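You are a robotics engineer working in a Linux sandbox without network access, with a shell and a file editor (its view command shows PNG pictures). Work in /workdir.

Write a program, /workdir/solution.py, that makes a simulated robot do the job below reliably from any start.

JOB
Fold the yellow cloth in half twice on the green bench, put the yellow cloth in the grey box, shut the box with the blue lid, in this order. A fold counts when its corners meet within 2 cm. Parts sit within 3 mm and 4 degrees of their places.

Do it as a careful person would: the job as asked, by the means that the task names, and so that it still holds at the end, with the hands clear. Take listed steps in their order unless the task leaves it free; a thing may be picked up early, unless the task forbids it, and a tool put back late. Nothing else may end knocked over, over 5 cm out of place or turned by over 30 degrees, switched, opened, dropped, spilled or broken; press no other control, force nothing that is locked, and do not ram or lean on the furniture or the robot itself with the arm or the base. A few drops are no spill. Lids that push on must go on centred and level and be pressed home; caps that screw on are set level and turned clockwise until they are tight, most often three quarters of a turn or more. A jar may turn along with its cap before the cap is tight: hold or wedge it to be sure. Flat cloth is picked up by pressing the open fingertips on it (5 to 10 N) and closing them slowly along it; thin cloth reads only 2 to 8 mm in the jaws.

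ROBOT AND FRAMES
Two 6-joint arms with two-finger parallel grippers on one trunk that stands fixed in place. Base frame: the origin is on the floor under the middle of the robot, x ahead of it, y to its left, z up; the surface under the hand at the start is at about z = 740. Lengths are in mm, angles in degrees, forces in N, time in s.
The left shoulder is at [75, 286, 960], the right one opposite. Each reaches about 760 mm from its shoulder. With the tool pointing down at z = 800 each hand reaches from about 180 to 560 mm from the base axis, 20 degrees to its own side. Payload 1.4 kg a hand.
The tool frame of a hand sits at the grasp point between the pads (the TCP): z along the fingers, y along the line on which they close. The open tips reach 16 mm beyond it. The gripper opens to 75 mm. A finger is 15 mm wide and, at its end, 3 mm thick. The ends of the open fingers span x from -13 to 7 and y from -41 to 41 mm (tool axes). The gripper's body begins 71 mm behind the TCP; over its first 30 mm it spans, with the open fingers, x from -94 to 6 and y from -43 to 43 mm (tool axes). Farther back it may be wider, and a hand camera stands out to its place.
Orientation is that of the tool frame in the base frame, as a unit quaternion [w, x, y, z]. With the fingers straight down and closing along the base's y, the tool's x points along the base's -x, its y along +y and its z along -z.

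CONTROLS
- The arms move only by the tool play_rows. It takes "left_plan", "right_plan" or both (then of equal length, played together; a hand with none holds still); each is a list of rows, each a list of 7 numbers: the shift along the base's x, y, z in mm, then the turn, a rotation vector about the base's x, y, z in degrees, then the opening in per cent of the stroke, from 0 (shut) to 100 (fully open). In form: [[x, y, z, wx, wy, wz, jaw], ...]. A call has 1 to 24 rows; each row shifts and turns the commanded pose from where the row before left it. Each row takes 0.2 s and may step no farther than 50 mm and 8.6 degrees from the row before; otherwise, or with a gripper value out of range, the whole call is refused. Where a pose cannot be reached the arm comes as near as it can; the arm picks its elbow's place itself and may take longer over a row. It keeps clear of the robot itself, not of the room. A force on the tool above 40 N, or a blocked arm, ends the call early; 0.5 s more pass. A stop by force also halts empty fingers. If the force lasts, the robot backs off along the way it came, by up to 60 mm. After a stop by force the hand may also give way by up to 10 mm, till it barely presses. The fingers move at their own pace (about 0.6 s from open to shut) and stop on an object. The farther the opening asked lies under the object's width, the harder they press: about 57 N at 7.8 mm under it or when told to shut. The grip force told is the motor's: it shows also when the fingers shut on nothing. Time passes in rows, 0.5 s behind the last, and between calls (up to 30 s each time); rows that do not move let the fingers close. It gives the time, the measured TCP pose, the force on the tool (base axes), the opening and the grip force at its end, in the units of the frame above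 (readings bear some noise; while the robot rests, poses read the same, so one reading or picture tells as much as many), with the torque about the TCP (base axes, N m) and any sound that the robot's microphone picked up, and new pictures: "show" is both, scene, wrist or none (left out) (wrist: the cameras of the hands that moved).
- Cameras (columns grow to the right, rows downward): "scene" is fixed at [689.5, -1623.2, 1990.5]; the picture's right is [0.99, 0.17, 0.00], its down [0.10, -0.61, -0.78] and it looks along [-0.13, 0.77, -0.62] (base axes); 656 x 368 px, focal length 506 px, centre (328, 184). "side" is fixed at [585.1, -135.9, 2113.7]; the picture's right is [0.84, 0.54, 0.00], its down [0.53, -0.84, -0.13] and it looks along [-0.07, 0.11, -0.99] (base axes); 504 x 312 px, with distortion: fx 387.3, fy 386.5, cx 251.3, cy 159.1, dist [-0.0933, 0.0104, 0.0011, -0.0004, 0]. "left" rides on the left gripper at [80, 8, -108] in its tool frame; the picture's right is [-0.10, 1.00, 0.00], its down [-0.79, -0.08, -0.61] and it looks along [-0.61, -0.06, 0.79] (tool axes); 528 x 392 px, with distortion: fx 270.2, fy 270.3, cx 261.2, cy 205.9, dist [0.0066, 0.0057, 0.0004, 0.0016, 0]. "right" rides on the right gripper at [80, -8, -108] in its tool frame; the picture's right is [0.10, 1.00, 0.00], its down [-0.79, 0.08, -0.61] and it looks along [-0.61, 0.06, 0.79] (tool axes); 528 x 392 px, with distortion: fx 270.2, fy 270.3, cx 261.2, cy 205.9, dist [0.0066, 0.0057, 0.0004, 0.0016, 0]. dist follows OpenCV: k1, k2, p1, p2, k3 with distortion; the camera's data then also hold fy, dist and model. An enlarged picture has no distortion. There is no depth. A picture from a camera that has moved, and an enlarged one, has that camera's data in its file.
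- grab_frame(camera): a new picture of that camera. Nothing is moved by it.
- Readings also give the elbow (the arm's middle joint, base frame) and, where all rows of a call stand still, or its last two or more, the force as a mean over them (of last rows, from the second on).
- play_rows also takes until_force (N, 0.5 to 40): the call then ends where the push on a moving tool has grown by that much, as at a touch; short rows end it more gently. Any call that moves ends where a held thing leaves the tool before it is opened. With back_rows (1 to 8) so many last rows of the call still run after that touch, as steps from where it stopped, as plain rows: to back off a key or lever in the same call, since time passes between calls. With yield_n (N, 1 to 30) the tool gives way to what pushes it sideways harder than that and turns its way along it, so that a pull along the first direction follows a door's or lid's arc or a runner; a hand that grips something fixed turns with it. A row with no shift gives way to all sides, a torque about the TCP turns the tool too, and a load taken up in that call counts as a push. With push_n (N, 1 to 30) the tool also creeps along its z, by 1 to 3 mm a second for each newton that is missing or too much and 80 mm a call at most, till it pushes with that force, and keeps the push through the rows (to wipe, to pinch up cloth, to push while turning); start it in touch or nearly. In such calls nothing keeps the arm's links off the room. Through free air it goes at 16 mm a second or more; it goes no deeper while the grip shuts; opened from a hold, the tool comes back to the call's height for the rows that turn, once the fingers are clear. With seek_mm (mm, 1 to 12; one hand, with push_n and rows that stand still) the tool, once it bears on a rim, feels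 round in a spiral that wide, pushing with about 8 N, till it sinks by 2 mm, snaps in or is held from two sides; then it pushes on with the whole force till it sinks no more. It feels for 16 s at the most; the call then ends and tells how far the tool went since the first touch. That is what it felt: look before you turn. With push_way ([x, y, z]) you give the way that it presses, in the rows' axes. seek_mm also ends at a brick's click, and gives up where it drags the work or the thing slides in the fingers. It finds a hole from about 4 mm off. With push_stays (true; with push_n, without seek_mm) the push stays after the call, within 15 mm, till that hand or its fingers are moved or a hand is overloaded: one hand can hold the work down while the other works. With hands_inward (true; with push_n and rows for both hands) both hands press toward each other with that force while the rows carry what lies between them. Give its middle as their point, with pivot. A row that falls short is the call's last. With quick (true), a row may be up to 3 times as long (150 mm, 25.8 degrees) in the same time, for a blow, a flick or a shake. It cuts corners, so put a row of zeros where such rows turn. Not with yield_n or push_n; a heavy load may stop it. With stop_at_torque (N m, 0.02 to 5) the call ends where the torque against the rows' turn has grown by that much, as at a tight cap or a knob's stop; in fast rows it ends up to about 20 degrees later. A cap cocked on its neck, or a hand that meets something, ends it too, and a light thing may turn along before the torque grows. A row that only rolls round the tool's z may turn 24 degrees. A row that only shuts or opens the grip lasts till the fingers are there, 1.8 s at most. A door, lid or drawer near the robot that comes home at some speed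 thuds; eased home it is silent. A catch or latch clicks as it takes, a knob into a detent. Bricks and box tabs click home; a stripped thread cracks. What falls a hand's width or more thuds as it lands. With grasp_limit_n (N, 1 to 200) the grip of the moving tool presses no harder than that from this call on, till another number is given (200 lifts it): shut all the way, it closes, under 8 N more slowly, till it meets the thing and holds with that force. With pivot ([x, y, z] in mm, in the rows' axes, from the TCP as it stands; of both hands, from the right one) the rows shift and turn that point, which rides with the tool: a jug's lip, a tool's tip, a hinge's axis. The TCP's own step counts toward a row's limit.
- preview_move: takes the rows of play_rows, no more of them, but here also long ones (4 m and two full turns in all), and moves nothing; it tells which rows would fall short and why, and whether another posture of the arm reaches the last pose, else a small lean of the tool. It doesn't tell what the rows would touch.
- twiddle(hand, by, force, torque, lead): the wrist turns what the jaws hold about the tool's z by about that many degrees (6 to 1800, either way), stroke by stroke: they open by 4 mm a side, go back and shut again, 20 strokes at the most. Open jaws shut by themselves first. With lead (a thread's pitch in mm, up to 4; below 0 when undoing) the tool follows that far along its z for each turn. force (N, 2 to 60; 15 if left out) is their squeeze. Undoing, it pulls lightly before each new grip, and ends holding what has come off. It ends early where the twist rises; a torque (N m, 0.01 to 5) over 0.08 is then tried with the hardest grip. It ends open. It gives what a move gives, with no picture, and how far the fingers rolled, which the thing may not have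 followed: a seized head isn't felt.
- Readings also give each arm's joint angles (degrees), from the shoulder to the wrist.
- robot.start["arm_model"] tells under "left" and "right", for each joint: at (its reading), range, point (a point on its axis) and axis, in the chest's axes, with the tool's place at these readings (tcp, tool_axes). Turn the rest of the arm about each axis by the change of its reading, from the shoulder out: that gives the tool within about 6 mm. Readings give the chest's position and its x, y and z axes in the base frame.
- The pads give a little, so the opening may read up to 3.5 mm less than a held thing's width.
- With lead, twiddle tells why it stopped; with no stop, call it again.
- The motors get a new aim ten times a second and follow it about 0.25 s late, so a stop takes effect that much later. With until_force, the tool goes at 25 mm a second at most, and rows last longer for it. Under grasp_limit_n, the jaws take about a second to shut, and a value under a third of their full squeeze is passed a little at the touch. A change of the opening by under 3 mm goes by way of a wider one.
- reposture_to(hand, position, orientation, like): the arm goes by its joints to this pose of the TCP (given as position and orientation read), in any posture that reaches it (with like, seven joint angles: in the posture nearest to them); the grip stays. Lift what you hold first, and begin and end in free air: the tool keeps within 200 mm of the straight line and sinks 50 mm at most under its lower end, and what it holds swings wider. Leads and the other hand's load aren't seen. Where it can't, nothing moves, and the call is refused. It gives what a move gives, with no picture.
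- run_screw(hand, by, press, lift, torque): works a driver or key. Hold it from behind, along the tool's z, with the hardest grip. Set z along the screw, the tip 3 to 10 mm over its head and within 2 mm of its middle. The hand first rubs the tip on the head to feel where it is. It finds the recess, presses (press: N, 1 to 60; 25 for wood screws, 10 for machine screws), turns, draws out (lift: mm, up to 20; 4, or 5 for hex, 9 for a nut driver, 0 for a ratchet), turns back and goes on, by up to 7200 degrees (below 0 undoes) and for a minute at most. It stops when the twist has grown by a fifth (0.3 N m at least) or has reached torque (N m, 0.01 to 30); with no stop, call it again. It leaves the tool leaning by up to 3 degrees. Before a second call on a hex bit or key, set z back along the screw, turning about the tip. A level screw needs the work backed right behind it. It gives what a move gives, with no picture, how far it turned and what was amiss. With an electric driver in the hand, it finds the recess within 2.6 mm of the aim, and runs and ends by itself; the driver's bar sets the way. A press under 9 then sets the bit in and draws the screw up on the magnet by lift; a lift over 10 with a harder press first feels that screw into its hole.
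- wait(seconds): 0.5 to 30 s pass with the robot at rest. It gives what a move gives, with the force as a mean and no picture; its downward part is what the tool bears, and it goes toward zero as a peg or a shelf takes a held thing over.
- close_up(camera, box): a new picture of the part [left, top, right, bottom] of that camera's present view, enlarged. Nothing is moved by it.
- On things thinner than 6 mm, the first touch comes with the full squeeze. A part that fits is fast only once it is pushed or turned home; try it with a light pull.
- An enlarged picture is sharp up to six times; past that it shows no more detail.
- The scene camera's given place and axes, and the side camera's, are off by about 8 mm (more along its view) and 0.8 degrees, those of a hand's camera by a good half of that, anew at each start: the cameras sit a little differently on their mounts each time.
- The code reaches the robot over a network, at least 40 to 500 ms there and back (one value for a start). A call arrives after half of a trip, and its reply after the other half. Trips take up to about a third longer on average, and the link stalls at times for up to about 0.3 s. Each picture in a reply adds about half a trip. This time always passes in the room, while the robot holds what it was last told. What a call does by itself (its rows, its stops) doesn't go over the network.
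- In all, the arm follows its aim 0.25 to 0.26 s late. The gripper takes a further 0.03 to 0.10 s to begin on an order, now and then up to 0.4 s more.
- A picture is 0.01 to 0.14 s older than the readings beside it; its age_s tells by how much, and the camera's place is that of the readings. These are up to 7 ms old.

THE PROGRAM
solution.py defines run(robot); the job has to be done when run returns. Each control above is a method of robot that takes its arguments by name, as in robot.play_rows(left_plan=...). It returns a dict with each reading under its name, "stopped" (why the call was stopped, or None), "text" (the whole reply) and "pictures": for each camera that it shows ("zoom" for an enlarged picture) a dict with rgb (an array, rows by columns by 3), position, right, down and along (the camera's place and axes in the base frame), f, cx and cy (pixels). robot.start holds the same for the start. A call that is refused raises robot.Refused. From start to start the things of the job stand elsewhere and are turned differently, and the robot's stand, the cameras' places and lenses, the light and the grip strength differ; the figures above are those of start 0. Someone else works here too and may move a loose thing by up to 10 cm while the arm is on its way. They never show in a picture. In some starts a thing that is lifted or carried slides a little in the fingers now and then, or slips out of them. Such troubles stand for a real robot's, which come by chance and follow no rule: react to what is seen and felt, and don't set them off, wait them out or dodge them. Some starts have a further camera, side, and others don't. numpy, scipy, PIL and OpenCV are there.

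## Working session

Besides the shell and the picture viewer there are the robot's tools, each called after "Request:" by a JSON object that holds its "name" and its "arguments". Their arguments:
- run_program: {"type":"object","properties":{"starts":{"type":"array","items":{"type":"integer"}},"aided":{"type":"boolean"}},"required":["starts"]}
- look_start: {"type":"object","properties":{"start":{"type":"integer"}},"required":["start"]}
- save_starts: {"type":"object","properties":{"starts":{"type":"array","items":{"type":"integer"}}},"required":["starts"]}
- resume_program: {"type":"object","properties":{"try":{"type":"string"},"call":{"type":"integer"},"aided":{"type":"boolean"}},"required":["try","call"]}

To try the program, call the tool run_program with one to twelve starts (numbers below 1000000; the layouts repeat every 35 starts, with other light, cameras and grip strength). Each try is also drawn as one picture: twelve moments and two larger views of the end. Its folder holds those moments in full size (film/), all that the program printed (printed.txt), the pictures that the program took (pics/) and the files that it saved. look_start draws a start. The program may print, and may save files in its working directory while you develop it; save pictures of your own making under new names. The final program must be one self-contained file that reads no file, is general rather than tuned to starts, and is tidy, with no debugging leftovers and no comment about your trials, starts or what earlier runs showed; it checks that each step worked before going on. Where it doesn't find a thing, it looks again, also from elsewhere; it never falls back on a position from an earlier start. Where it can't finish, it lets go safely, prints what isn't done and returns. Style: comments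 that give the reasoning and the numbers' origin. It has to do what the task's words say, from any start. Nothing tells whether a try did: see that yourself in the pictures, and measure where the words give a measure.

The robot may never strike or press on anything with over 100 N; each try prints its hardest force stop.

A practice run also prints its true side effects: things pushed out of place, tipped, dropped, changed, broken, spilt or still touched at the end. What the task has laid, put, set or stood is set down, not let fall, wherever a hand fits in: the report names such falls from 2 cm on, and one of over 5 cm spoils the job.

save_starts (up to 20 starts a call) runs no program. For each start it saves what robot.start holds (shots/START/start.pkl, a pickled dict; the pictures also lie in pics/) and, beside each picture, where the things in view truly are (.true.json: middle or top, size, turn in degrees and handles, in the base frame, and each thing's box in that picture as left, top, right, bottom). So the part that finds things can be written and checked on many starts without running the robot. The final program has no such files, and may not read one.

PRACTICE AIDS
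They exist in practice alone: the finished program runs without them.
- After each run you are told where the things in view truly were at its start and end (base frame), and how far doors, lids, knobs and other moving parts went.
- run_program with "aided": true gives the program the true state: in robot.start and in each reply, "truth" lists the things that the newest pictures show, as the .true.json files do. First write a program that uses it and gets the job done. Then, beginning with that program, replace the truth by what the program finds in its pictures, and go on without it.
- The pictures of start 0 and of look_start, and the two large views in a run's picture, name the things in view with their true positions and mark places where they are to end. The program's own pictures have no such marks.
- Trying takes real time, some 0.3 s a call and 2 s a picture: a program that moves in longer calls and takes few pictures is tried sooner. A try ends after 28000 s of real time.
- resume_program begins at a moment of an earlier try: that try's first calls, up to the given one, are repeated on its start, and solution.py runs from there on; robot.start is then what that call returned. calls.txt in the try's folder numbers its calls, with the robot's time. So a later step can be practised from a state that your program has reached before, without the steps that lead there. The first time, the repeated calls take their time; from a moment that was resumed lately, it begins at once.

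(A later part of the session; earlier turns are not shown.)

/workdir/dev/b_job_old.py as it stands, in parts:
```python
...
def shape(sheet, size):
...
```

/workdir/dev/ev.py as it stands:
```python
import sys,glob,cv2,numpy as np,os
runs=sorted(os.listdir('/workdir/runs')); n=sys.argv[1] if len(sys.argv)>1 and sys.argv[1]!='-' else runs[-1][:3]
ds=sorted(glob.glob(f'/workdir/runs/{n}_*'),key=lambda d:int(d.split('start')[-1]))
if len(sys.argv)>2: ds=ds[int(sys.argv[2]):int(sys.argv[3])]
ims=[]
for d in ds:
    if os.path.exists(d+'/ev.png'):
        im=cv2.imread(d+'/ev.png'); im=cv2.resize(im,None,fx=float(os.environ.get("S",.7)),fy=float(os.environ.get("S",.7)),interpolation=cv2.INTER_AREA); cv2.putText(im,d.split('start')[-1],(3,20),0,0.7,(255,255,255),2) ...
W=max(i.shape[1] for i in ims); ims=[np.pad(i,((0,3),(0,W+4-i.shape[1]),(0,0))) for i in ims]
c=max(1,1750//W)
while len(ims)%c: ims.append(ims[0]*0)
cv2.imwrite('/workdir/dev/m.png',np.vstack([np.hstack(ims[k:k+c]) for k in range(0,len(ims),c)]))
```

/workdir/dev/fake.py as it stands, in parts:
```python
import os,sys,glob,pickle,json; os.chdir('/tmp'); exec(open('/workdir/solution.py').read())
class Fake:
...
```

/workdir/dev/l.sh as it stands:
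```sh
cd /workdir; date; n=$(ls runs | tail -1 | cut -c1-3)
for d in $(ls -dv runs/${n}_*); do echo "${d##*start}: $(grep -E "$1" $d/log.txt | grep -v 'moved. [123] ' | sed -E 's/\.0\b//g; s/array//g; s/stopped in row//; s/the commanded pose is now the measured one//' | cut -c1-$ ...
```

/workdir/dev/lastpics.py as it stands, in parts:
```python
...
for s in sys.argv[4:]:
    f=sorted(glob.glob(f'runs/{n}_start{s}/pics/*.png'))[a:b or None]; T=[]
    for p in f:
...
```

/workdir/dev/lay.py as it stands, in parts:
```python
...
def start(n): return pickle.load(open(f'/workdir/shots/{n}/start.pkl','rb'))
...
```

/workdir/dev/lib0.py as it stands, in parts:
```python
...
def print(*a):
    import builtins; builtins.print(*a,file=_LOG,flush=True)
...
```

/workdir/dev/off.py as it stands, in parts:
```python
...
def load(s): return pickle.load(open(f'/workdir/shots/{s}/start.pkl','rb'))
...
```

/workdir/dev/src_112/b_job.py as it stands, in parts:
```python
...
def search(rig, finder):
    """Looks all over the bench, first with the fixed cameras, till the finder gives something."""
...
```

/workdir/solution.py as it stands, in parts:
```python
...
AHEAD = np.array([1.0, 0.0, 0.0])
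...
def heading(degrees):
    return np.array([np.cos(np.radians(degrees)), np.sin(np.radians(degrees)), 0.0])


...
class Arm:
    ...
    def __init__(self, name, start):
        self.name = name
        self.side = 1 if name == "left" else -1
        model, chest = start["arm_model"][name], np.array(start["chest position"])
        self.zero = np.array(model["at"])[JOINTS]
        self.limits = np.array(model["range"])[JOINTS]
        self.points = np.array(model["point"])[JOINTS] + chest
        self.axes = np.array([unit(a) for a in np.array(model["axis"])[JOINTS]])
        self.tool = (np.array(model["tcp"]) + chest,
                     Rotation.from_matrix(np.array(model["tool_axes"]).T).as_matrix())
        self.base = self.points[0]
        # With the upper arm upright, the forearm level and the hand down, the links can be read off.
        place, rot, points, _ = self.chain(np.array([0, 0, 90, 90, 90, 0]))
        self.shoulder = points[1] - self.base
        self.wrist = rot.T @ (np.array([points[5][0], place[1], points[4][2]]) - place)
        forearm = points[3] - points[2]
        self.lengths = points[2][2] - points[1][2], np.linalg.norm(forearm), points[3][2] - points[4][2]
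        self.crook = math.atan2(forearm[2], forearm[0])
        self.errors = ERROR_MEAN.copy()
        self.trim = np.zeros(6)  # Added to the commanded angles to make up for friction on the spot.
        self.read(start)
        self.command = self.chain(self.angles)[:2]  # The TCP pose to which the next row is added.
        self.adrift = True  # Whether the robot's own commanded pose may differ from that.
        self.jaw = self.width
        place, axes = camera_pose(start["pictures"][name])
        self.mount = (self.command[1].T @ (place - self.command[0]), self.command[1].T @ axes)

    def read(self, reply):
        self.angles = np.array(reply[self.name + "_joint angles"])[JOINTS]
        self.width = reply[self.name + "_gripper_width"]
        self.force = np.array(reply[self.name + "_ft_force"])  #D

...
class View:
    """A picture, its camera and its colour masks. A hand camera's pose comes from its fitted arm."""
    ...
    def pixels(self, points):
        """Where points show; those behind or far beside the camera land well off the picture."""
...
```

Request:
{"name": "run_program", "arguments": {"starts": [17,27,23,26,0,2,9,16,22,11,21,29], "aided": true}}

```text
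start 17: the program ran to its end; ended at 418 s after 223 calls; force stops 0; side effects: none; picture: runs/113_start17/film.png
truly, at the start (base frame, mm): yellow cloth middle [499.0, -89.0, 741.0]; green bench top [699.0, -50.0, 740.0], turned -90.0 degrees; box top [550.0, -370.0, 744.0], turned -90.0 degrees; blue lid middle [532.0, 323.0, 758.0], turned -155.0 degrees; grey box middle [550.0, -370.0, 762.0], turned -90.0 degrees
truly, at the end (base frame, mm): yellow cloth middle [548.0, -361.0, 749.0]; green bench top [699.0, -50.0, 740.0], turned -90.0 degrees; box top [550.0, -372.0, 744.0], turned -90.0 degrees; blue lid middle [551.0, -372.0, 795.0], turned 180.0 degrees; grey box middle [550.0, -372.0, 762.0], turned -90.0 degrees
shut: the lid has been moved
Done; the corners met within 18 mm.

start 27: the program ran to its end; ended at 513 s after 340 calls; force stops 0; side effects: none; picture: runs/113_start27/film.png
truly, at the start (base frame, mm): yellow cloth middle [583.0, 47.0, 741.0]; green bench top [699.0, 50.0, 740.0], turned -90.0 degrees; box top [550.0, -270.0, 744.0], turned -90.0 degrees; blue lid middle [559.0, 362.0, 758.0], turned 145.0 degrees; grey box middle [550.0, -270.0, 762.0], turned -90.0 degrees
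truly, at the end (base frame, mm): yellow cloth middle [548.0, -385.0, 750.0]; green bench top [699.0, 50.0, 740.0], turned -90.0 degrees; box top [551.0, -396.0, 744.0], turned -111.0 degrees; blue lid middle [552.0, -397.0, 795.0], turned 159.0 degrees; grey box middle [551.0, -396.0, 762.0], turned -111.0 degrees
Not done: bring all four corners within 2 cm (the farthest two lie 34 mm apart)

start 23: the program ran to its end; ended at 643 s after 386 calls; force stops 0; side effects: none; picture: runs/113_start23/film.png
truly, at the start (base frame, mm): yellow cloth middle [369.0, -37.0, 741.0]; green bench top [549.0, -50.0, 740.0], turned -90.0 degrees; box top [400.0, -370.0, 744.0], turned -90.0 degrees; blue lid middle [507.0, 324.0, 758.0], turned 144.0 degrees; grey box middle [400.0, -370.0, 762.0], turned -90.0 degrees
truly, at the end (base frame, mm): yellow cloth middle [398.0, -352.0, 749.0]; green bench top [549.0, -50.0, 740.0], turned -90.0 degrees; box top [403.0, -364.0, 744.0], turned -89.0 degrees; blue lid middle [404.0, -364.0, 795.0], turned -179.0 degrees; grey box middle [403.0, -364.0, 762.0], turned -89.0 degrees
shut: the lid has been moved
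Done; the corners met within 18 mm.

start 26: the program ran to its end; ended at 387 s after 210 calls; force stops 0; side effects: none; picture: runs/113_start26/film.png
truly, at the start (base frame, mm): yellow cloth middle [469.0, -140.0, 741.0]; green bench top [649.0, -100.0, 740.0], turned -90.0 degrees; box top [500.0, -420.0, 744.0], turned -90.0 degrees; blue lid middle [509.0, 220.0, 758.0], turned 61.0 degrees; grey box middle [500.0, -420.0, 762.0], turned -90.0 degrees
truly, at the end (base frame, mm): yellow cloth middle [492.0, -418.0, 750.0]; green bench top [649.0, -100.0, 740.0], turned -90.0 degrees; box top [500.0, -422.0, 744.0], turned -90.0 degrees; blue lid middle [501.0, -422.0, 795.0], turned 90.0 degrees; grey box middle [500.0, -422.0, 762.0], turned -90.0 degrees
Done; the corners met within 11 mm.

start 0: the program ran to its end; ended at 241 s after 143 calls; force stops 1, the hardest at 40 N; side effects: none; picture: runs/113_start0/film.png
truly, at the start (base frame, mm): yellow cloth middle [379.0, -26.0, 741.0]; green bench top [549.0, 0.0, 740.0], turned -90.0 degrees; box top [400.0, -320.0, 744.0], turned -90.0 degrees; blue lid middle [392.0, 344.0, 758.0], turned -119.0 degrees; grey box middle [400.0, -320.0, 762.0], turned -90.0 degrees
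truly, at the end (base frame, mm): yellow cloth middle [398.0, -307.0, 751.0]; green bench top [549.0, 0.0, 740.0], turned -90.0 degrees; box top [400.0, -320.0, 744.0], turned -90.0 degrees; blue lid middle [392.0, 344.0, 758.0], turned -119.0 degrees; grey box middle [400.0, -320.0, 762.0], turned -90.0 degrees

start 2: the program ran to its end; ended at 182 s after 131 calls; force stops 0; side effects: none; picture: runs/113_start2/film.png
truly, at the start (base frame, mm): yellow cloth middle [447.0, -26.0, 741.0]; green bench top [549.0, -50.0, 740.0], turned -90.0 degrees; box top [400.0, -370.0, 744.0], turned -90.0 degrees; blue lid middle [412.0, 326.0, 758.0], turned -103.0 degrees; grey box middle [400.0, -370.0, 762.0], turned -90.0 degrees
truly, at the end (base frame, mm): yellow cloth middle [391.0, -361.0, 750.0]; green bench top [549.0, -50.0, 740.0], turned -90.0 degrees; box top [400.0, -370.0, 744.0], turned -90.0 degrees; blue lid middle [412.0, 326.0, 758.0], turned -103.0 degrees; grey box middle [400.0, -370.0, 762.0], turned -90.0 degrees

start 9: the program ran to its end; ended at 218 s after 142 calls; force stops 1, the hardest at 40 N; side effects: none; picture: runs/113_start9/film.png
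truly, at the start (base frame, mm): yellow cloth middle [396.0, -46.0, 741.0]; green bench top [549.0, 0.0, 740.0], turned -90.0 degrees; box top [400.0, -320.0, 744.0], turned -90.0 degrees; blue lid middle [459.0, 301.0, 758.0], turned -161.0 degrees; grey box middle [400.0, -320.0, 762.0], turned -90.0 degrees
truly, at the end (base frame, mm): yellow cloth middle [396.0, -308.0, 749.0]; green bench top [549.0, 0.0, 740.0], turned -90.0 degrees; box top [400.0, -320.0, 744.0], turned -90.0 degrees; blue lid middle [459.0, 301.0, 758.0], turned -161.0 degrees; grey box middle [400.0, -320.0, 762.0], turned -90.0 degrees

start 16: the program ran to its end; ended at 187 s after 126 calls; force stops 0; side effects: none; picture: runs/113_start16/film.png
truly, at the start (base frame, mm): yellow cloth middle [424.0, -136.0, 741.0]; green bench top [549.0, -100.0, 740.0], turned -90.0 degrees; box top [400.0, -420.0, 744.0], turned -90.0 degrees; blue lid middle [404.0, 256.0, 758.0], turned 85.0 degrees; grey box middle [400.0, -420.0, 762.0], turned -90.0 degrees
truly, at the end (base frame, mm): yellow cloth middle [393.0, -411.0, 750.0]; green bench top [549.0, -100.0, 740.0], turned -90.0 degrees; box top [400.0, -420.0, 744.0], turned -90.0 degrees; blue lid middle [404.0, 256.0, 758.0], turned 85.0 degrees; grey box middle [400.0, -420.0, 762.0], turned -90.0 degrees

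start 22: the program ran to its end; ended at 239 s after 144 calls; force stops 0; side effects: none; picture: runs/113_start22/film.png
truly, at the start (base frame, mm): yellow cloth middle [412.0, -37.0, 741.0]; green bench top [549.0, -50.0, 740.0], turned -90.0 degrees; box top [400.0, -370.0, 744.0], turned -90.0 degrees; blue lid middle [371.0, 266.0, 758.0], turned 139.0 degrees; grey box middle [400.0, -370.0, 762.0], turned -90.0 degrees
truly, at the end (base frame, mm): yellow cloth middle [393.0, -367.0, 750.0]; green bench top [549.0, -50.0, 740.0], turned -90.0 degrees; box top [400.0, -370.0, 744.0], turned -90.0 degrees; blue lid middle [371.0, 266.0, 758.0], turned 139.0 degrees; grey box middle [400.0, -370.0, 762.0], turned -90.0 degrees

start 11: the program ran to its end; ended at 267 s after 141 calls; force stops 0; side effects: none; picture: runs/113_start11/film.png
truly, at the start (base frame, mm): yellow cloth middle [448.0, -67.0, 741.0]; green bench top [549.0, -100.0, 740.0], turned -90.0 degrees; box top [400.0, -420.0, 744.0], turned -90.0 degrees; blue lid middle [377.0, 327.0, 758.0], turned 161.0 degrees; grey box middle [400.0, -420.0, 762.0], turned -90.0 degrees
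truly, at the end (base frame, mm): yellow cloth middle [393.0, -411.0, 751.0]; green bench top [549.0, -100.0, 740.0], turned -90.0 degrees; box top [400.0, -420.0, 744.0], turned -90.0 degrees; blue lid middle [377.0, 327.0, 758.0], turned 161.0 degrees; grey box middle [400.0, -420.0, 762.0], turned -90.0 degrees

start 21: the program ran to its end; ended at 239 s after 143 calls; force stops 0; side effects: none; picture: runs/113_start21/film.png
truly, at the start (base frame, mm): yellow cloth middle [493.0, -42.0, 741.0]; green bench top [599.0, 0.0, 740.0], turned -90.0 degrees; box top [450.0, -320.0, 744.0], turned -90.0 degrees; blue lid middle [443.0, 329.0, 758.0], turned 66.0 degrees; grey box middle [450.0, -320.0, 762.0], turned -90.0 degrees
truly, at the end (base frame, mm): yellow cloth middle [442.0, -315.0, 751.0]; green bench top [599.0, 0.0, 740.0], turned -90.0 degrees; box top [450.0, -320.0, 744.0], turned -90.0 degrees; blue lid middle [443.0, 329.0, 758.0], turned 66.0 degrees; grey box middle [450.0, -320.0, 762.0], turned -90.0 degrees

start 29: the program ran to its end; ended at 241 s after 153 calls; force stops 0; side effects: none; picture: runs/113_start29/film.png
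truly, at the start (base frame, mm): yellow cloth middle [447.0, -70.0, 741.0]; green bench top [549.0, -50.0, 740.0], turned -90.0 degrees; box top [400.0, -370.0, 744.0], turned -90.0 degrees; blue lid middle [516.0, 322.0, 758.0], turned -6.0 degrees; grey box middle [400.0, -370.0, 762.0], turned -90.0 degrees
truly, at the end (base frame, mm): yellow cloth middle [397.0, -369.0, 750.0]; green bench top [549.0, -50.0, 740.0], turned -90.0 degrees; box top [400.0, -370.0, 744.0], turned -90.0 degrees; blue lid middle [516.0, 322.0, 758.0], turned -6.0 degrees; grey box middle [400.0, -370.0, 762.0], turned -90.0 degrees
```

```bash
cd /workdir && W=95 bash dev/l.sh 'VAR|TROUBLE|^tips|^top|STOPPED|^gather|^swept|seat miss|END|^in box|moved.*grey' | cut -c1-1500; S=.5 X=2400 python3 dev/ev.py - 0 12
```

```text
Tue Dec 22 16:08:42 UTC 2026
0: VAR {'HANG_ROLL': 0, 'STRIP_PUSH': -4}|tips all 23 low 15 [[-13, 7], [4, -5], [9, -2], [3, 10]]|top left 33 19.64 2.4 [457.5  54.9] [ -0.4 -12.   -4.1]|tips all 20 low 14 [[4, 0], [6, 7], [3, 15], [-1, 20]]|in box 0 0 None|STOPPED 212.2 [' 14 (right hand): the force on the tool passed its limit at 40 N (the readings |gather 8.4 -19.62|swept 0.22|tips all 30 low 20 [[10, -31], [11, -21], [9, -15], [3, -2]]|
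2: VAR {'HANG_ROLL': 0}|tips all 15 low 10 [[-2, 4], [13, -2], [7, 7]]|in box 0 0 None|gather 3.2 -1.48|swept 0|tips all 22 low 14 [[2, -21], [15, -12], [8, 1]]|
9: VAR {'HANG_ROLL': 50, 'STRIP_PUSH': -4}|tips all 24 low 14 [[-5, 4], [15, -9], [12, 4]]|top left 33 18.2 2 [482.2  45.6] [ -0.4 -12.   -3.8]|tips all 15 low 14 [[4, -2], [9, 0], [3, 13]]|in box 0 0 None|STOPPED 192.6 [' 12 (right hand): the force on the tool passed its limit at 40 N (the readings |gather 4.8 -15.67|swept 0|tips all 20 low 20 [[0, -3], [11, -12], [11, 8]]|
11: VAR {'SCOOP': 10, 'HANG_ROLL': 55}|tips all 21 low 17 [[-8, 2], [12, -4], [2, 9]]|top right 33 17.95 2.4 [472.1  -8.5] [ -0.1 -16.   -0.6]|tips all 22 low 17 [[10, -8], [12, -1], [1, 12]]|in box 0 0 None|gather 4.9 -2.81|swept 0|tips all 37 low 37 [[3, -16], [33, -25], [19, -9], [3, -4]]|
16: VAR {'HANG_ROLL': 50}|tips all 14 low 10 [[-1, 7], [12, 1], [5, 8]]|in box 0 0 None|gather 3.1 -9.55|swept 0|tips all 22 low 22 [[1, -18], [15, -19], [20, -17], [5, -3]]|
17: VAR {'HANG_ROLL': 50, 'WHOLE': 1}|tips all 29 low 21 [[-7, 3], [14, -14], [17, -13], [8, 6]]|top left 33 21.96 2.3 [498.1   4.1] [ -1.  -20.   -5.4]|tips all 18 low 17 [[7, 1], [10, 4], [-1, 17]]|in box 0 0 None|gather 2.7 -5.3|swept 0|tips all 24 low 24 [[3, -3], [17, -16], [15, -14], [12, 8]]|in box 16025 0 -10.47|seat miss [-19.2 694.  -38.1] 24.24 0.2|seat miss [-93.8 380.  -34.7] -0.46 0.48|TROUBLE shut the lid has been moved|seat miss [-100.3  323.4  -35.4] -0.31 0.19|  [moved] 205 390.1 grey box [550, -372, 762] -90|seat miss [ 0.1 -1.1  0.8] 0.09 0.16|END [] 17.92|
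21: VAR {'SCOOP': 10, 'HANG_ROLL': 55, 'STRIP_PUSH': -4}|tips all 32 low 18 [[-14, 5], [13, -12], [11, -7], [8, 5]]|top left 33 24.79 2.1 [454.   57.5] [ -0.5 -12.   -5.1]|tips all 13 low 13 [[5, -2], [9, -2], [3, 9], [3, 9]]|in box 0 0 None|gather 3.7 -2.75|swept 0|tips all 22 low 17 [[-5, 5], [14, -6], [11, 10]]|
22: VAR {'HANG_ROLL': 50, 'STRIP_PUSH': -4}|tips all 24 low 20 [[-10, -3], [10, -17], [13, -10], [8, 3]]|top left 33 20.39 2.4 [478.8   2.4] [  0.  -16.    0.1]|tips all 13 low 13 [[5, -1], [8, -1], [4, 12]]|in box 0 0 None|gather 2.9 3.18|swept 0|tips all 34 low 34 [[13, -28], [16, -32], [6, 0]]|
23: VAR {'HANG_ROLL': 0, 'STRIP_PUSH': -4, 'WHOLE': 1}|tips all 23 low 10 [[-9, 11], [12, 1], [4, 8]]|top right 33 18.86 2.4 [469.8   2.5] [ -0.7 -12.   -6.9]|tips all 18 low 11 [[7, -6], [0, 4], [10, 4], [1, 11]]|in box 0 0 None|gather 5.2 -24.01|swept 0.11|tips all 33 low 33 [[18, -31], [-4, -6], [23, -25], [21, -18], [2, -7]]|in box 17547 0 -4.71|seat miss [107.7 696.3 -38. ] -36.23 0.31|seat miss [ -1.4 380.2 -35.4] -0.13 0.24|  [moved] 187 342.8 grey box [400, -373, 762] -91|seat miss [-3.7 -1.5  3.9] -0.07 1.05|seat miss [ 14.8 372.4 -34.9] 0.3 0.27|  [moved] 254 441.8 grey box [400, -371, 762] -91|seat miss [-0.3 -5.5  1. ] 0.29 0.18|  [moved] 271 468.4 grey box [403, -367, 762] -89|seat miss [ 14.3 365.  -35.3] 1.07 0.23|TROUBLE shut the lid has been moved|seat miss [-54.7 439.7 -34.4] 0.39 0.34|  [moved] 325 551.3 grey box [403, -365, 762] -89|seat miss [ 0.1 -4.6  0.9] 0.35 0.18|seat miss [  0.2 369.3 -35.6] -0.93 0.28|seat miss [0.8 0.  0.8] 0.18 0.23|END [] 17.67|
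26: VAR {'HANG_ROLL': 0, 'WHOLE': 1}|tips all 31 low 20 [[-6, 8], [15, -15], [12, -10], [9, 4]]|top left 33 19.62 1.9 [501.7  12.1] [ -0.2 -20.   -0.9]|tips all 11 low 11 [[6, 6], [8, 1], [2, 10]]|in box 0 0 None|gather 3.8 -5.3|swept 0|tips all 21 low 21 [[6, -8], [8, 6], [11, -15]]|in box 18170 0 -8.93|seat miss [ 12.7 641.4 -38.7] -29.51 0.07|seat miss [-88.9 397.7 -33.7] 0.56 0.28|  [moved] 192 360.8 grey box [500, -422, 762] -90|seat miss [ 1.3 -0.4  1. ] 0.14 0.15|END [] 11.3|
27: VAR {'SCOOP': 10, 'HANG_ROLL': 55, 'WHOLE': 1}|tips all 41 low 27 [[-5, 12], [15, -23], [12, 4]]|top left 33 17.95 1.9 [502.7  89.7] [ -0.6 -12.   -5.3]|tips all 30 low 30 [[2, 10], [10, -20], [8, -16], [6, 10]]|top left 33 6.45 2.7 [516.6  83.2] [ -0.6 -12.   -5.3]|tips all 34 low 34 [[2, 6], [9, -25], [4, -17], [3, 9]]|in box 0 0 None|gather 3.6 -0.89|swept 0|tips all 29 low 29 [[-2, -9], [6, -30], [3, -27], [5, -2]]|in box 16539 0 -2.91|seat miss [  9.  634.9 -36.8] -35.08 0.25|seat miss [-91.1 278.3 -34.8] 0.35 0.29|  [moved] 208 343.2 grey box [555, -340, 762] -105|seat miss [-2.3 -8.   8.2] 0.11 0.33|seat miss [-91.1 275.2 -35.6] 0.08 0.19|  [moved] 264 414.3 grey box [551, -396, 762] -111|seat miss [ 0.5 -3.4 10.3] 1.84 0.48|seat miss [-156.2  338.   -34.4] 14.99 0.09|seat miss [-0.1  1.8  0.9] 0.41 0.3|END ['bring all four corners within 2 cm (the farthest two lie 34 mm apart)'] 33.95|
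29: VAR {'PACKET_STEPS': (0.01, 5), 'HANG_ROLL': 50}|tips all 22 low 22 [[-1, 0], [14, -12], [9, -1], [9, -1], [5, 9]]|top right 33 13.04 2.1 [487.4  -7.1] [ -0.3 -16.   -2.5]|tips all 20 low 20 [[7, -5], [9, -8], [4, 1], [1, 10]]|in box 0 0 None|gather 2.8 0.14|swept 0.56|gather 3 -1.82|swept 0|tips all 47 low 47 [[24, -28], [32, -37], [19, -25], [8, 4], [8, 4]]|
```

View /workdir/dev/m.png

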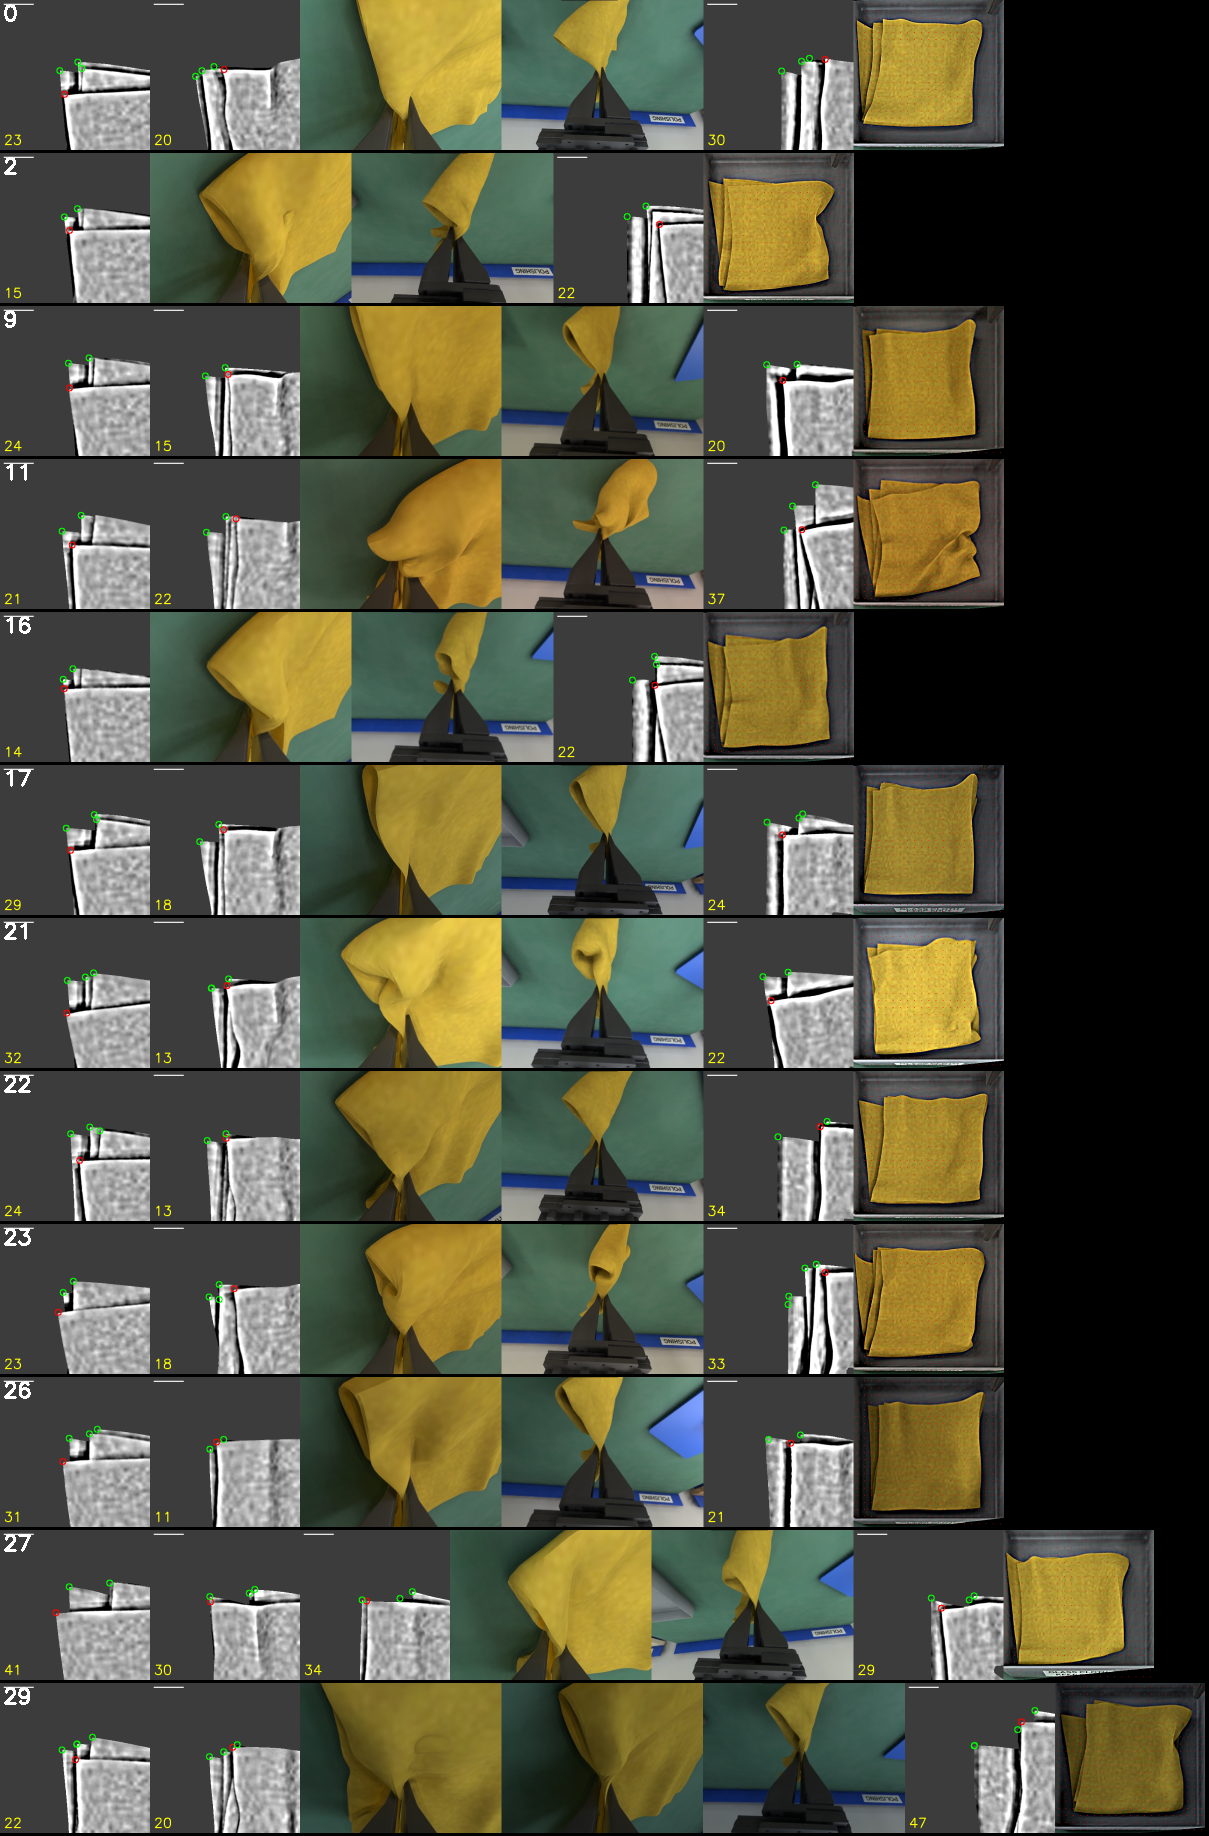

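```bash
cd /workdir && grep -H "^VAR.*offs" runs/10[5-9]*/log.txt runs/11*/log.txt | cut -c6-150; for s in 27 17 26 22; do echo == $s; grep -E "^inspect|^extent|spin site|turns|strip site" runs/113_start$s/log.txt | cut -c1-170; done; grep -E "truth|seat|^home|expect|trace" runs/113_start23/log.txt | sed -n '4,60p' | cut -c1-150
cat > dev/f1.py <<'E'
import cv2,glob,sys,numpy as np,re
R=[]
for d in sorted(glob.glob(f'runs/{sys.argv[1]}_start*'),key=lambda d:int(d.split('start')[-1])):
    L=[l for l in open(d+'/log.txt') if l.startswith('inspect')]
    f=sorted(glob.glob(d+'/z*_inspect_l.png'))
    for l,p in zip(L,f):
        n=sorted(map(float,re.search(r'\]\] \[([^\]]*)\]',l).group(1).split()))
        if n[0]<200<n[3]:
            im=cv2.imread(p); M=cv2.getRotationMatrix2D((220,220),-135,1.7); M[:,2]+=(80,-60); im=cv2.warpAffine(im,M,(600,200),flags=cv2.INTER_CUBIC).astype(np.float32)
            im=np.clip(im*4-3*cv2.GaussianBlur(im,(0,0),4),0,255).astype(np.uint8); cv2.putText(im,d.split('start')[-1],(280,190),0,.8,(255,255,255),2); im[150:184,340:343]=255; R.append(im); break
while len(R)%3: R.append(R[0]*0)
cv2.imwrite('dev/m.png',np.vstack([np.hstack(R[k:k+3]) for k in range(0,len(R),3)]))
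E
python3 dev/f1.py 113
```

```text
105_start10/log.txt:VAR {'al': (4, 10), 'offs': (-4, -4), 'i': 16}
105_start12/log.txt:VAR {'al': (4, 10), 'offs': (-7, 0), 'i': 16}
105_start13/log.txt:VAR {'al': (4, 10), 'offs': (-7, 0), 'i': 16}
105_start14/log.txt:VAR {'al': (4, 10), 'offs': (-7, 0), 'i': 16}
105_start22/log.txt:VAR {'al': (4, 10), 'offs': (-2, -1), 'drag1': 8}
105_start23/log.txt:VAR {'al': (4, 10), 'offs': (-2, -1), 'drag1': 8}
105_start3/log.txt:VAR {'al': (4, 10), 'offs': (-4, -1), 'i': 14}
105_start4/log.txt:VAR {'al': (4, 10), 'offs': (-4, -1), 'i': 14}
105_start8/log.txt:VAR {'al': (4, 10), 'offs': (-4, -1), 'i': 14}
105_start9/log.txt:VAR {'al': (4, 10), 'offs': (-4, -4), 'i': 16}
106_start10/log.txt:VAR {'spin': 90, 'toes': (0, 0), 'sa': 0, 'sb': 0, 'slope1': 0, 'offs': (0, 0)}
106_start11/log.txt:VAR {'spin': 90, 'toes': (16, -32), 'sa': -20, 'sb': -10, 'slope1': 15, 'offs': (0, 0)}
106_start12/log.txt:VAR {'spin': 90, 'toes': (16, -32), 'sa': -20, 'sb': -10, 'slope1': 15, 'offs': (0, 0)}
106_start14/log.txt:VAR {'spin': 90, 'toes': (16, -32), 'sa': -20, 'sb': -10, 'slope1': 15, 'offs': (0, 0)}
106_start19/log.txt:VAR {'spin': -90, 'toes': (0, 0), 'sa': 0, 'sb': 0, 'slope1': 0, 'offs': (0, 0)}
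106_start2/log.txt:VAR {'spin': 90, 'toes': (0, 0), 'sa': 0, 'sb': 0, 'slope1': 0, 'offs': (0, 0)}
106_start20/log.txt:VAR {'spin': -90, 'toes': (0, 0), 'sa': 0, 'sb': 0, 'slope1': 0, 'offs': (0, 0)}
106_start25/log.txt:VAR {'spin': -90, 'toes': (0, 0), 'sa': 0, 'sb': 0, 'slope1': 0, 'offs': (0, 0)}
106_start29/log.txt:VAR {'spin': -90, 'probe': False, 'toes': (16, -32), 'sa': -20, 'sb': -10, 'slope1': 15, 'offs': (0, 0)}
106_start3/log.txt:VAR {'spin': -90, 'probe': False, 'toes': (16, -32), 'sa': -20, 'sb': -10, 'slope1': 15, 'offs': (0, 0)}
106_start33/log.txt:VAR {'spin': -90, 'probe': True, 'toes': (16, -32), 'sa': -20, 'sb': -10, 'slope1': 15, 'offs': (0, 0)}
106_start4/log.txt:VAR {'spin': 90, 'toes': (0, 0), 'sa': 0, 'sb': 0, 'slope1': 0, 'offs': (0, 0)}
110_start30/log.txt:VAR {'yaws': (0, 10), 'si': 11, 'offs': (-2.5, -2.5)}
110_start32/log.txt:VAR {'yaws': (0, 10), 'si': 11, 'offs': (-2.5, -2.5)}
== 27
turns 1 [ 5.1 -2.6  0. ]
spin site [460.   40.  739.7]
inspect [[330.0, -128.0], [624.0, -97.0], [591.0, 206.0], [310.0, 171.0]] [295.8 304.1 283.1 299.5] [ 0.6 -2.3  0. ]
spin site [460.   40.  739.7]
inspect [[323.0, -119.0], [614.0, -105.0], [603.0, 193.0], [312.0, 183.0]] [291.4 297.9 291.2 301.6] [0.2 4.  0. ]
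strip site 106.36 [450.   10.  739.7] -50
extent [110.0, 128.0, 128.0] [1.5, 1.5]
inspect [[294.0, -57.0], [397.0, -150.0], [619.0, 48.0], [502.0, 156.0]] [138.9 297.8 159.8 297. ] [0.5 0.8 0. ]
extents [138.0, 125.0] 3.4 3.2
inspect [[402.0, -19.0], [535.0, -45.0], [548.0, 110.0], [403.0, 122.0]] [135.9 154.9 145.8 140.7] [-3.4  0.9  0. ]
inspect [[399.0, -10.0], [538.0, -48.0], [559.0, 104.0], [421.0, 129.0]] [144.3 153.4 140.3 141.6] [-1.7 -0.3  0. ]
== 17
turns 1 [ 4.6 -3.2  0. ]
spin site [480.  -50.  740.3]
inspect [[338.0, -202.0], [634.0, -193.0], [624.0, 109.0], [334.0, 99.0]] [296.5 302.6 289.7 301.2] [1.4 4.7 0. ]
strip site 77.32 [480.  -50.  740.3] -50
extent [123.0, 129.0, 129.0, 126.0] [1.8, 2.2]
inspect [[326.0, -101.0], [428.0, -207.0], [660.0, -31.0], [565.0, 86.0]] [147.2 291.2 150.7 303.9] [0.3 1.  0. ]
extents [130.0, 117.0] 3.5 3.4
inspect [[386.0, -100.0], [533.0, -121.0], [547.0, 33.0], [400.0, 41.0]] [148.9 154.6 147.1 141.2] [-0.8 -1.4  0. ]
inspect [[401.0, -105.0], [552.0, -112.0], [550.0, 38.0], [408.0, 40.0]] [151.3 149.8 142.  145.9] [-0.4  1.   0. ]
== 26
turns 1 [ 4.6 -3.4  0. ]
spin site [ 480.  -115.   740.4]
inspect [[333.0, -268.0], [630.0, -266.0], [627.0, 38.0], [331.0, 33.0]] [297.5 303.5 296.2 300.7] [3.6 4.7 0. ]
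strip site 38.68 [460.  -90.  740.4] -50
extent [128.0, 128.0, 126.0, 127.0] [2.2, 1.9]
inspect [[301.0, -144.0], [403.0, -240.0], [638.0, -59.0], [538.0, 46.0]] [140.3 296.4 144.9 304.4] [ 1.2 -4.1  0. ]
extents [128.0, 119.0] 3.2 3.3
inspect [[398.0, -103.0], [547.0, -114.0], [547.0, 40.0], [398.0, 39.0]] [149.4 153.4 148.8 141.3] [-2.   0.4  0. ]
inspect [[409.0, -100.0], [561.0, -114.0], [557.0, 40.0], [412.0, 42.0]] [153.1 153.8 144.9 141.9] [-1.6  1.4  0. ]
== 22
turns 1 [ 5.4 -1.8  0. ]
spin site [480.  -60.  739.7]
inspect [[341.0, -214.0], [633.0, -207.0], [628.0, 98.0], [332.0, 90.0]] [292.1 305.6 296.1 303.4] [2.6 5.7 0. ]
strip site 14.74 [420.  -10.  739.7] -45
extent [131.0, 131.0, 130.0, 126.0] [2.1, 1.9]
inspect [[264.0, -81.0], [378.0, -176.0], [587.0, 38.0], [479.0, 136.0]] [148.7 298.6 145.7 305.6] [ 0.6 -0.4  0. ]
extents [138.0, 126.0] 3.3 4.5
inspect [[381.0, -108.0], [525.0, -113.0], [527.0, 42.0], [378.0, 37.0]] [144.7 155.4 149.  145.2] [-2.3 -0.9  0. ]
inspect [[380.0, -105.0], [532.0, -109.0], [528.0, 44.0], [388.0, 37.0]] [152.1 152.7 140.7 142.9] [-0.5 -0.6  0. ]
trace box [ 397.6 -374.4  784.3] [-0.2  0.2  0. ] [41 53 49 61] 204
trace lid [505.4 321.9 749.4] [  0.3   0.2 -36.2] [45 38 34 47] 164
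seat miss [107.7 696.3 -38. ] -36.23 0.31
trace lid [506.9 323.8 749.9] [  0.5   0.1 -36. ] [54 56 29 59] 198
expect [502.9 322.7 761.1] 26.9
trace lid [502.2 323.  760.6] [  0.4   0.7 -35.9] [47 50 24 71] 192
expect [396.7   2.1 760.5] 26.9
trace lid [396.7   2.1 760.6] [ 0.2  0.3 -0.2] [46 50 26 71] 193
trace lid [396.3   5.8 751.9] [ 0.2  0.2 -0.1] [41 54 36 61] 192
seat miss [ -1.4 380.2 -35.4] -0.13 0.24
trace box [ 396.4 -375.5  784.4] [-0.2  0.1 -0.3] [41 53 36 60] 197
trace lid [398.2   4.8 751.2] [ 0.3  0.1 -0.2] [35 76  0 74] 185
expect [393.9   0.1 759.7] 27.3
trace lid [393.   -0.2 759.7] [-0.4  1.  -0.2] [26 69  0 86] 181
expect [ 396.5 -377.3  800.3] 27.3
trace lid [ 396.5 -377.3  800.3] [-0.5  0.2  0. ] [28 69  0 86] 185
  truth above blue lid [396.0, -372.0, 802.0] 180.0 1 [783.0, 822.0]
  truth above grey box [400.0, -373.0, 762.0] -91.0 0 [740.0, 785.0]
home r 353.3 [ 390.5 -376.5  795.8] err [-3.2 -0.6  3.3] [-0.1  0.5 -0.3] F [-0.3 -0.2 10.5] w 27.3
  truth home blue lid [395.0, -373.0, 799.0] 180.0 2 [778.0, 820.0]
  truth home grey box [400.0, -373.0, 762.0] -91.0 0 [740.0, 785.0]
trace lid [ 392.7 -376.9  791.3] [-0.2  1.  -0.3] [41 52 42 61] 196
seat miss [-3.7 -1.5  3.9] -0.07 1.05
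trace lid [ 392.7 -377.9  792.2] [-0.5  1.9 -0.6] [34 77  0 74] 185
expect [ 391.3 -379.8  806.1] 27.5
trace lid [ 391.7 -378.5  805.8] [-0.7  2.8 -0.1] [28 69  0 88] 189
expect [408.9  -3.9 800.7] 27.4
trace lid [409.   -3.9 800.7] [-0.1  0.6  0.1] [27 69  0 88] 189
trace lid [411.2  -3.1 752.5] [0.2 0.1 0. ] [40 56 54 63] 213
seat miss [ 14.8 372.4 -34.9] 0.3 0.27
trace box [ 396.8 -378.5  784.4] [-0.2  0.2 -1.1] [41 57 46 60] 204
trace lid [410.8  -3.1 751.3] [0.3 0.1 0.2] [35 77  0 74] 186
expect [406.5  -8.4 761.8] 26.8
trace lid [405.8  -8.6 762.2] [-0.4  1.3  0.5] [26 68  0 87] 181
expect [ 396.7 -381.9  801.2] 26.8
trace lid [ 396.7 -382.   801.1] [-0.3  0.2 -0.9] [28 68  0 87] 187
  truth above blue lid [399.0, -377.0, 803.0] 179.0 0 [785.0, 821.0]
  truth above grey box [400.0, -373.0, 762.0] -91.0 0 [740.0, 785.0]
home r 437.1 [ 393.1 -382.1  792. ] err [-0.6 -3.3  2.6] [-1.8  0.  -0.5] F [-2.6  1.4 11.2] w 26.8
  truth home blue lid [399.0, -378.0, 799.0] 179.0 2 [778.0, 820.0]
  truth home grey box [400.0, -373.0, 762.0] -91.0 0 [740.0, 785.0]
trace lid [ 396.5 -384.   788.3] [-0.2 -0.  -0.8] [41  3 48 61] 156
seat miss [-0.3 -5.5  1. ] 0.29 0.18
trace lid [ 396.2 -383.8  788.9] [-0.4 -0.1 -1.1] [34 15  0 74] 123
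expect [ 395.2 -385.9  803. ] 27.1
trace lid [ 396.  -385.6  802.5] [-0.7  0.7 -0.7] [28 68  0 88] 188
expect [409.  -15.2 798.7] 27.1
trace lid [409.1 -15.2 798.7] [-0.2  0.  -0.1] [27 69  0 88] 189
trace lid [411.2 -13.5 752.1] [ 0.2  0.1 -0. ] [40 55 58 63] 216
seat miss [ 14.3 365.  -35.3] 1.07 0.23
trace box [ 400.7 -372.3  784.2] [-0.2  0.1  0.8] [44 49 67 59] 227
trace lid [410.6  -1.8 752.5] [0.3 0.1 3.3] [0 1 0 0] 21
trace lid [346.   67.4 752.8] [0.2 0.3 1.2] [41 57 29 62] 190
seat miss [-54.7 439.7 -34.4] 0.39 0.34
trace box [ 400.5 -372.   784.6] [-0.2  0.1  0.9] [43 52 49 61] 210
trace lid [348.7  66.6 752.7] [0.4 0.3 1.1] [34 76  0 75] 185
expect [345.5  60.8 765. ] 27.0
```

View /workdir/dev/m.png

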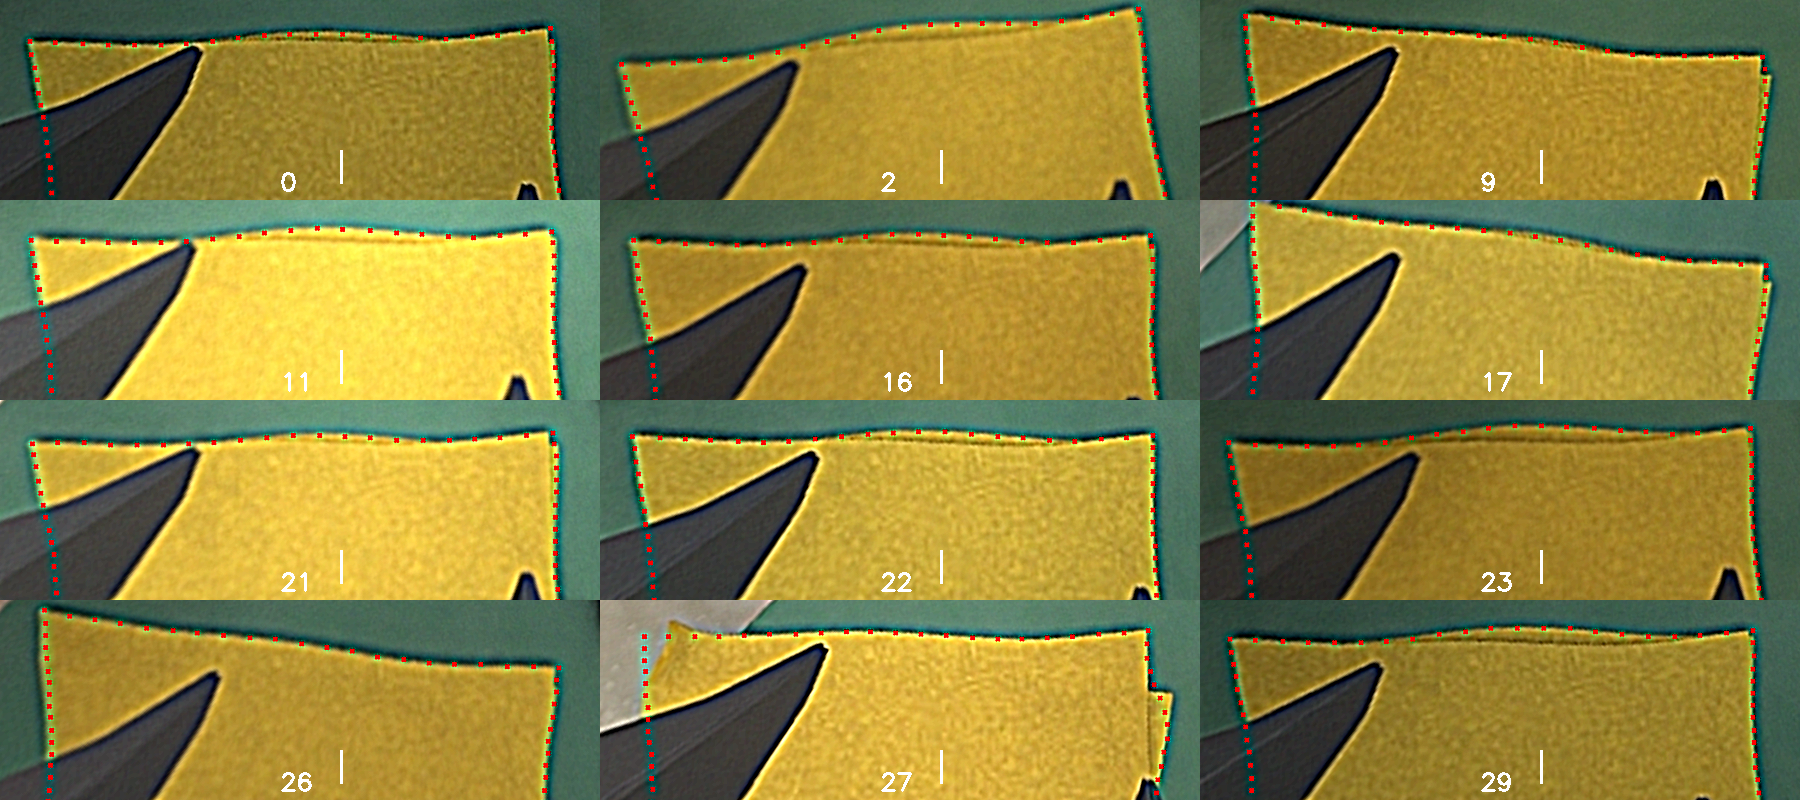

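```bash
cd /workdir && cat > dev/sp.py <<'E'
import cv2,glob,sys,json,numpy as np,re,os
os.chdir('/tmp'); exec(open('/workdir/solution.py').read()); os.chdir('/workdir')
R=[]
for s in (2,9,11,16,17,21,22,26):
    d=f'runs/113_start{s}'; f=sorted(glob.glob(d+'/pics/*.png'))
    L=[l for l in open(d+'/log.txt') if l.startswith('inspect')][-1]; C=np.array(eval(re.search(r'\[\[.*\]\]',L).group(0))); c=np.r_[C[np.argmax(C.sum(1))],743]
    for i,p in enumerate(f):
        if 'zoom' in p and 'right' in f[i-1]:
            j=json.load(open(f[i-1][:-3]+'json'))
            if j['position'][1]>-200: break
    j['rgb']=cv2.imread(f[i-1])[...,::-1].copy(); v=View(j)
    st=np.arange(50,-110,-.4); g=c+st[:,None,None]*AHEAD+np.arange(50,-50,-.4)[None,:,None]*heading(90)
    im=cv2.remap(v.rgb,np.float32(v.pixels(g).reshape(*g.shape[:2],2)),None,cv2.INTER_CUBIC)[...,::-1].astype(np.float32)
    im=np.clip(im*4-3*cv2.GaussianBlur(im,(0,0),6),0,255).astype(np.uint8); im[10:13,100:150]=255; cv2.putText(im,str(s),(5,25),0,.8,(255,255,255),2); R.append(im)
top=np.hstack(R); T=[]
for s in (13,14,22,23):
    im=cv2.imread(f'runs/101_start{s}/ev.png'); T.append(cv2.resize(im,(top.shape[1],int(im.shape[0]*top.shape[1]/im.shape[1])),interpolation=cv2.INTER_AREA))
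cv2.imwrite('dev/m.png',np.vstack([top]+T))
E
python3 dev/sp.py; python3 - <<'E'
import pickle; s=pickle.load(open('/workdir/shots/0/start.pkl','rb')); print(s['arm_model']['right']['range'])
E
```

```text
[[-148.0, 173.0], [-88.0, 118.0], [0.0, 0.0], [2.0, 175.0], [-88.0, 88.0], [2.0, 178.0], [-118.0, 118.0]]
```

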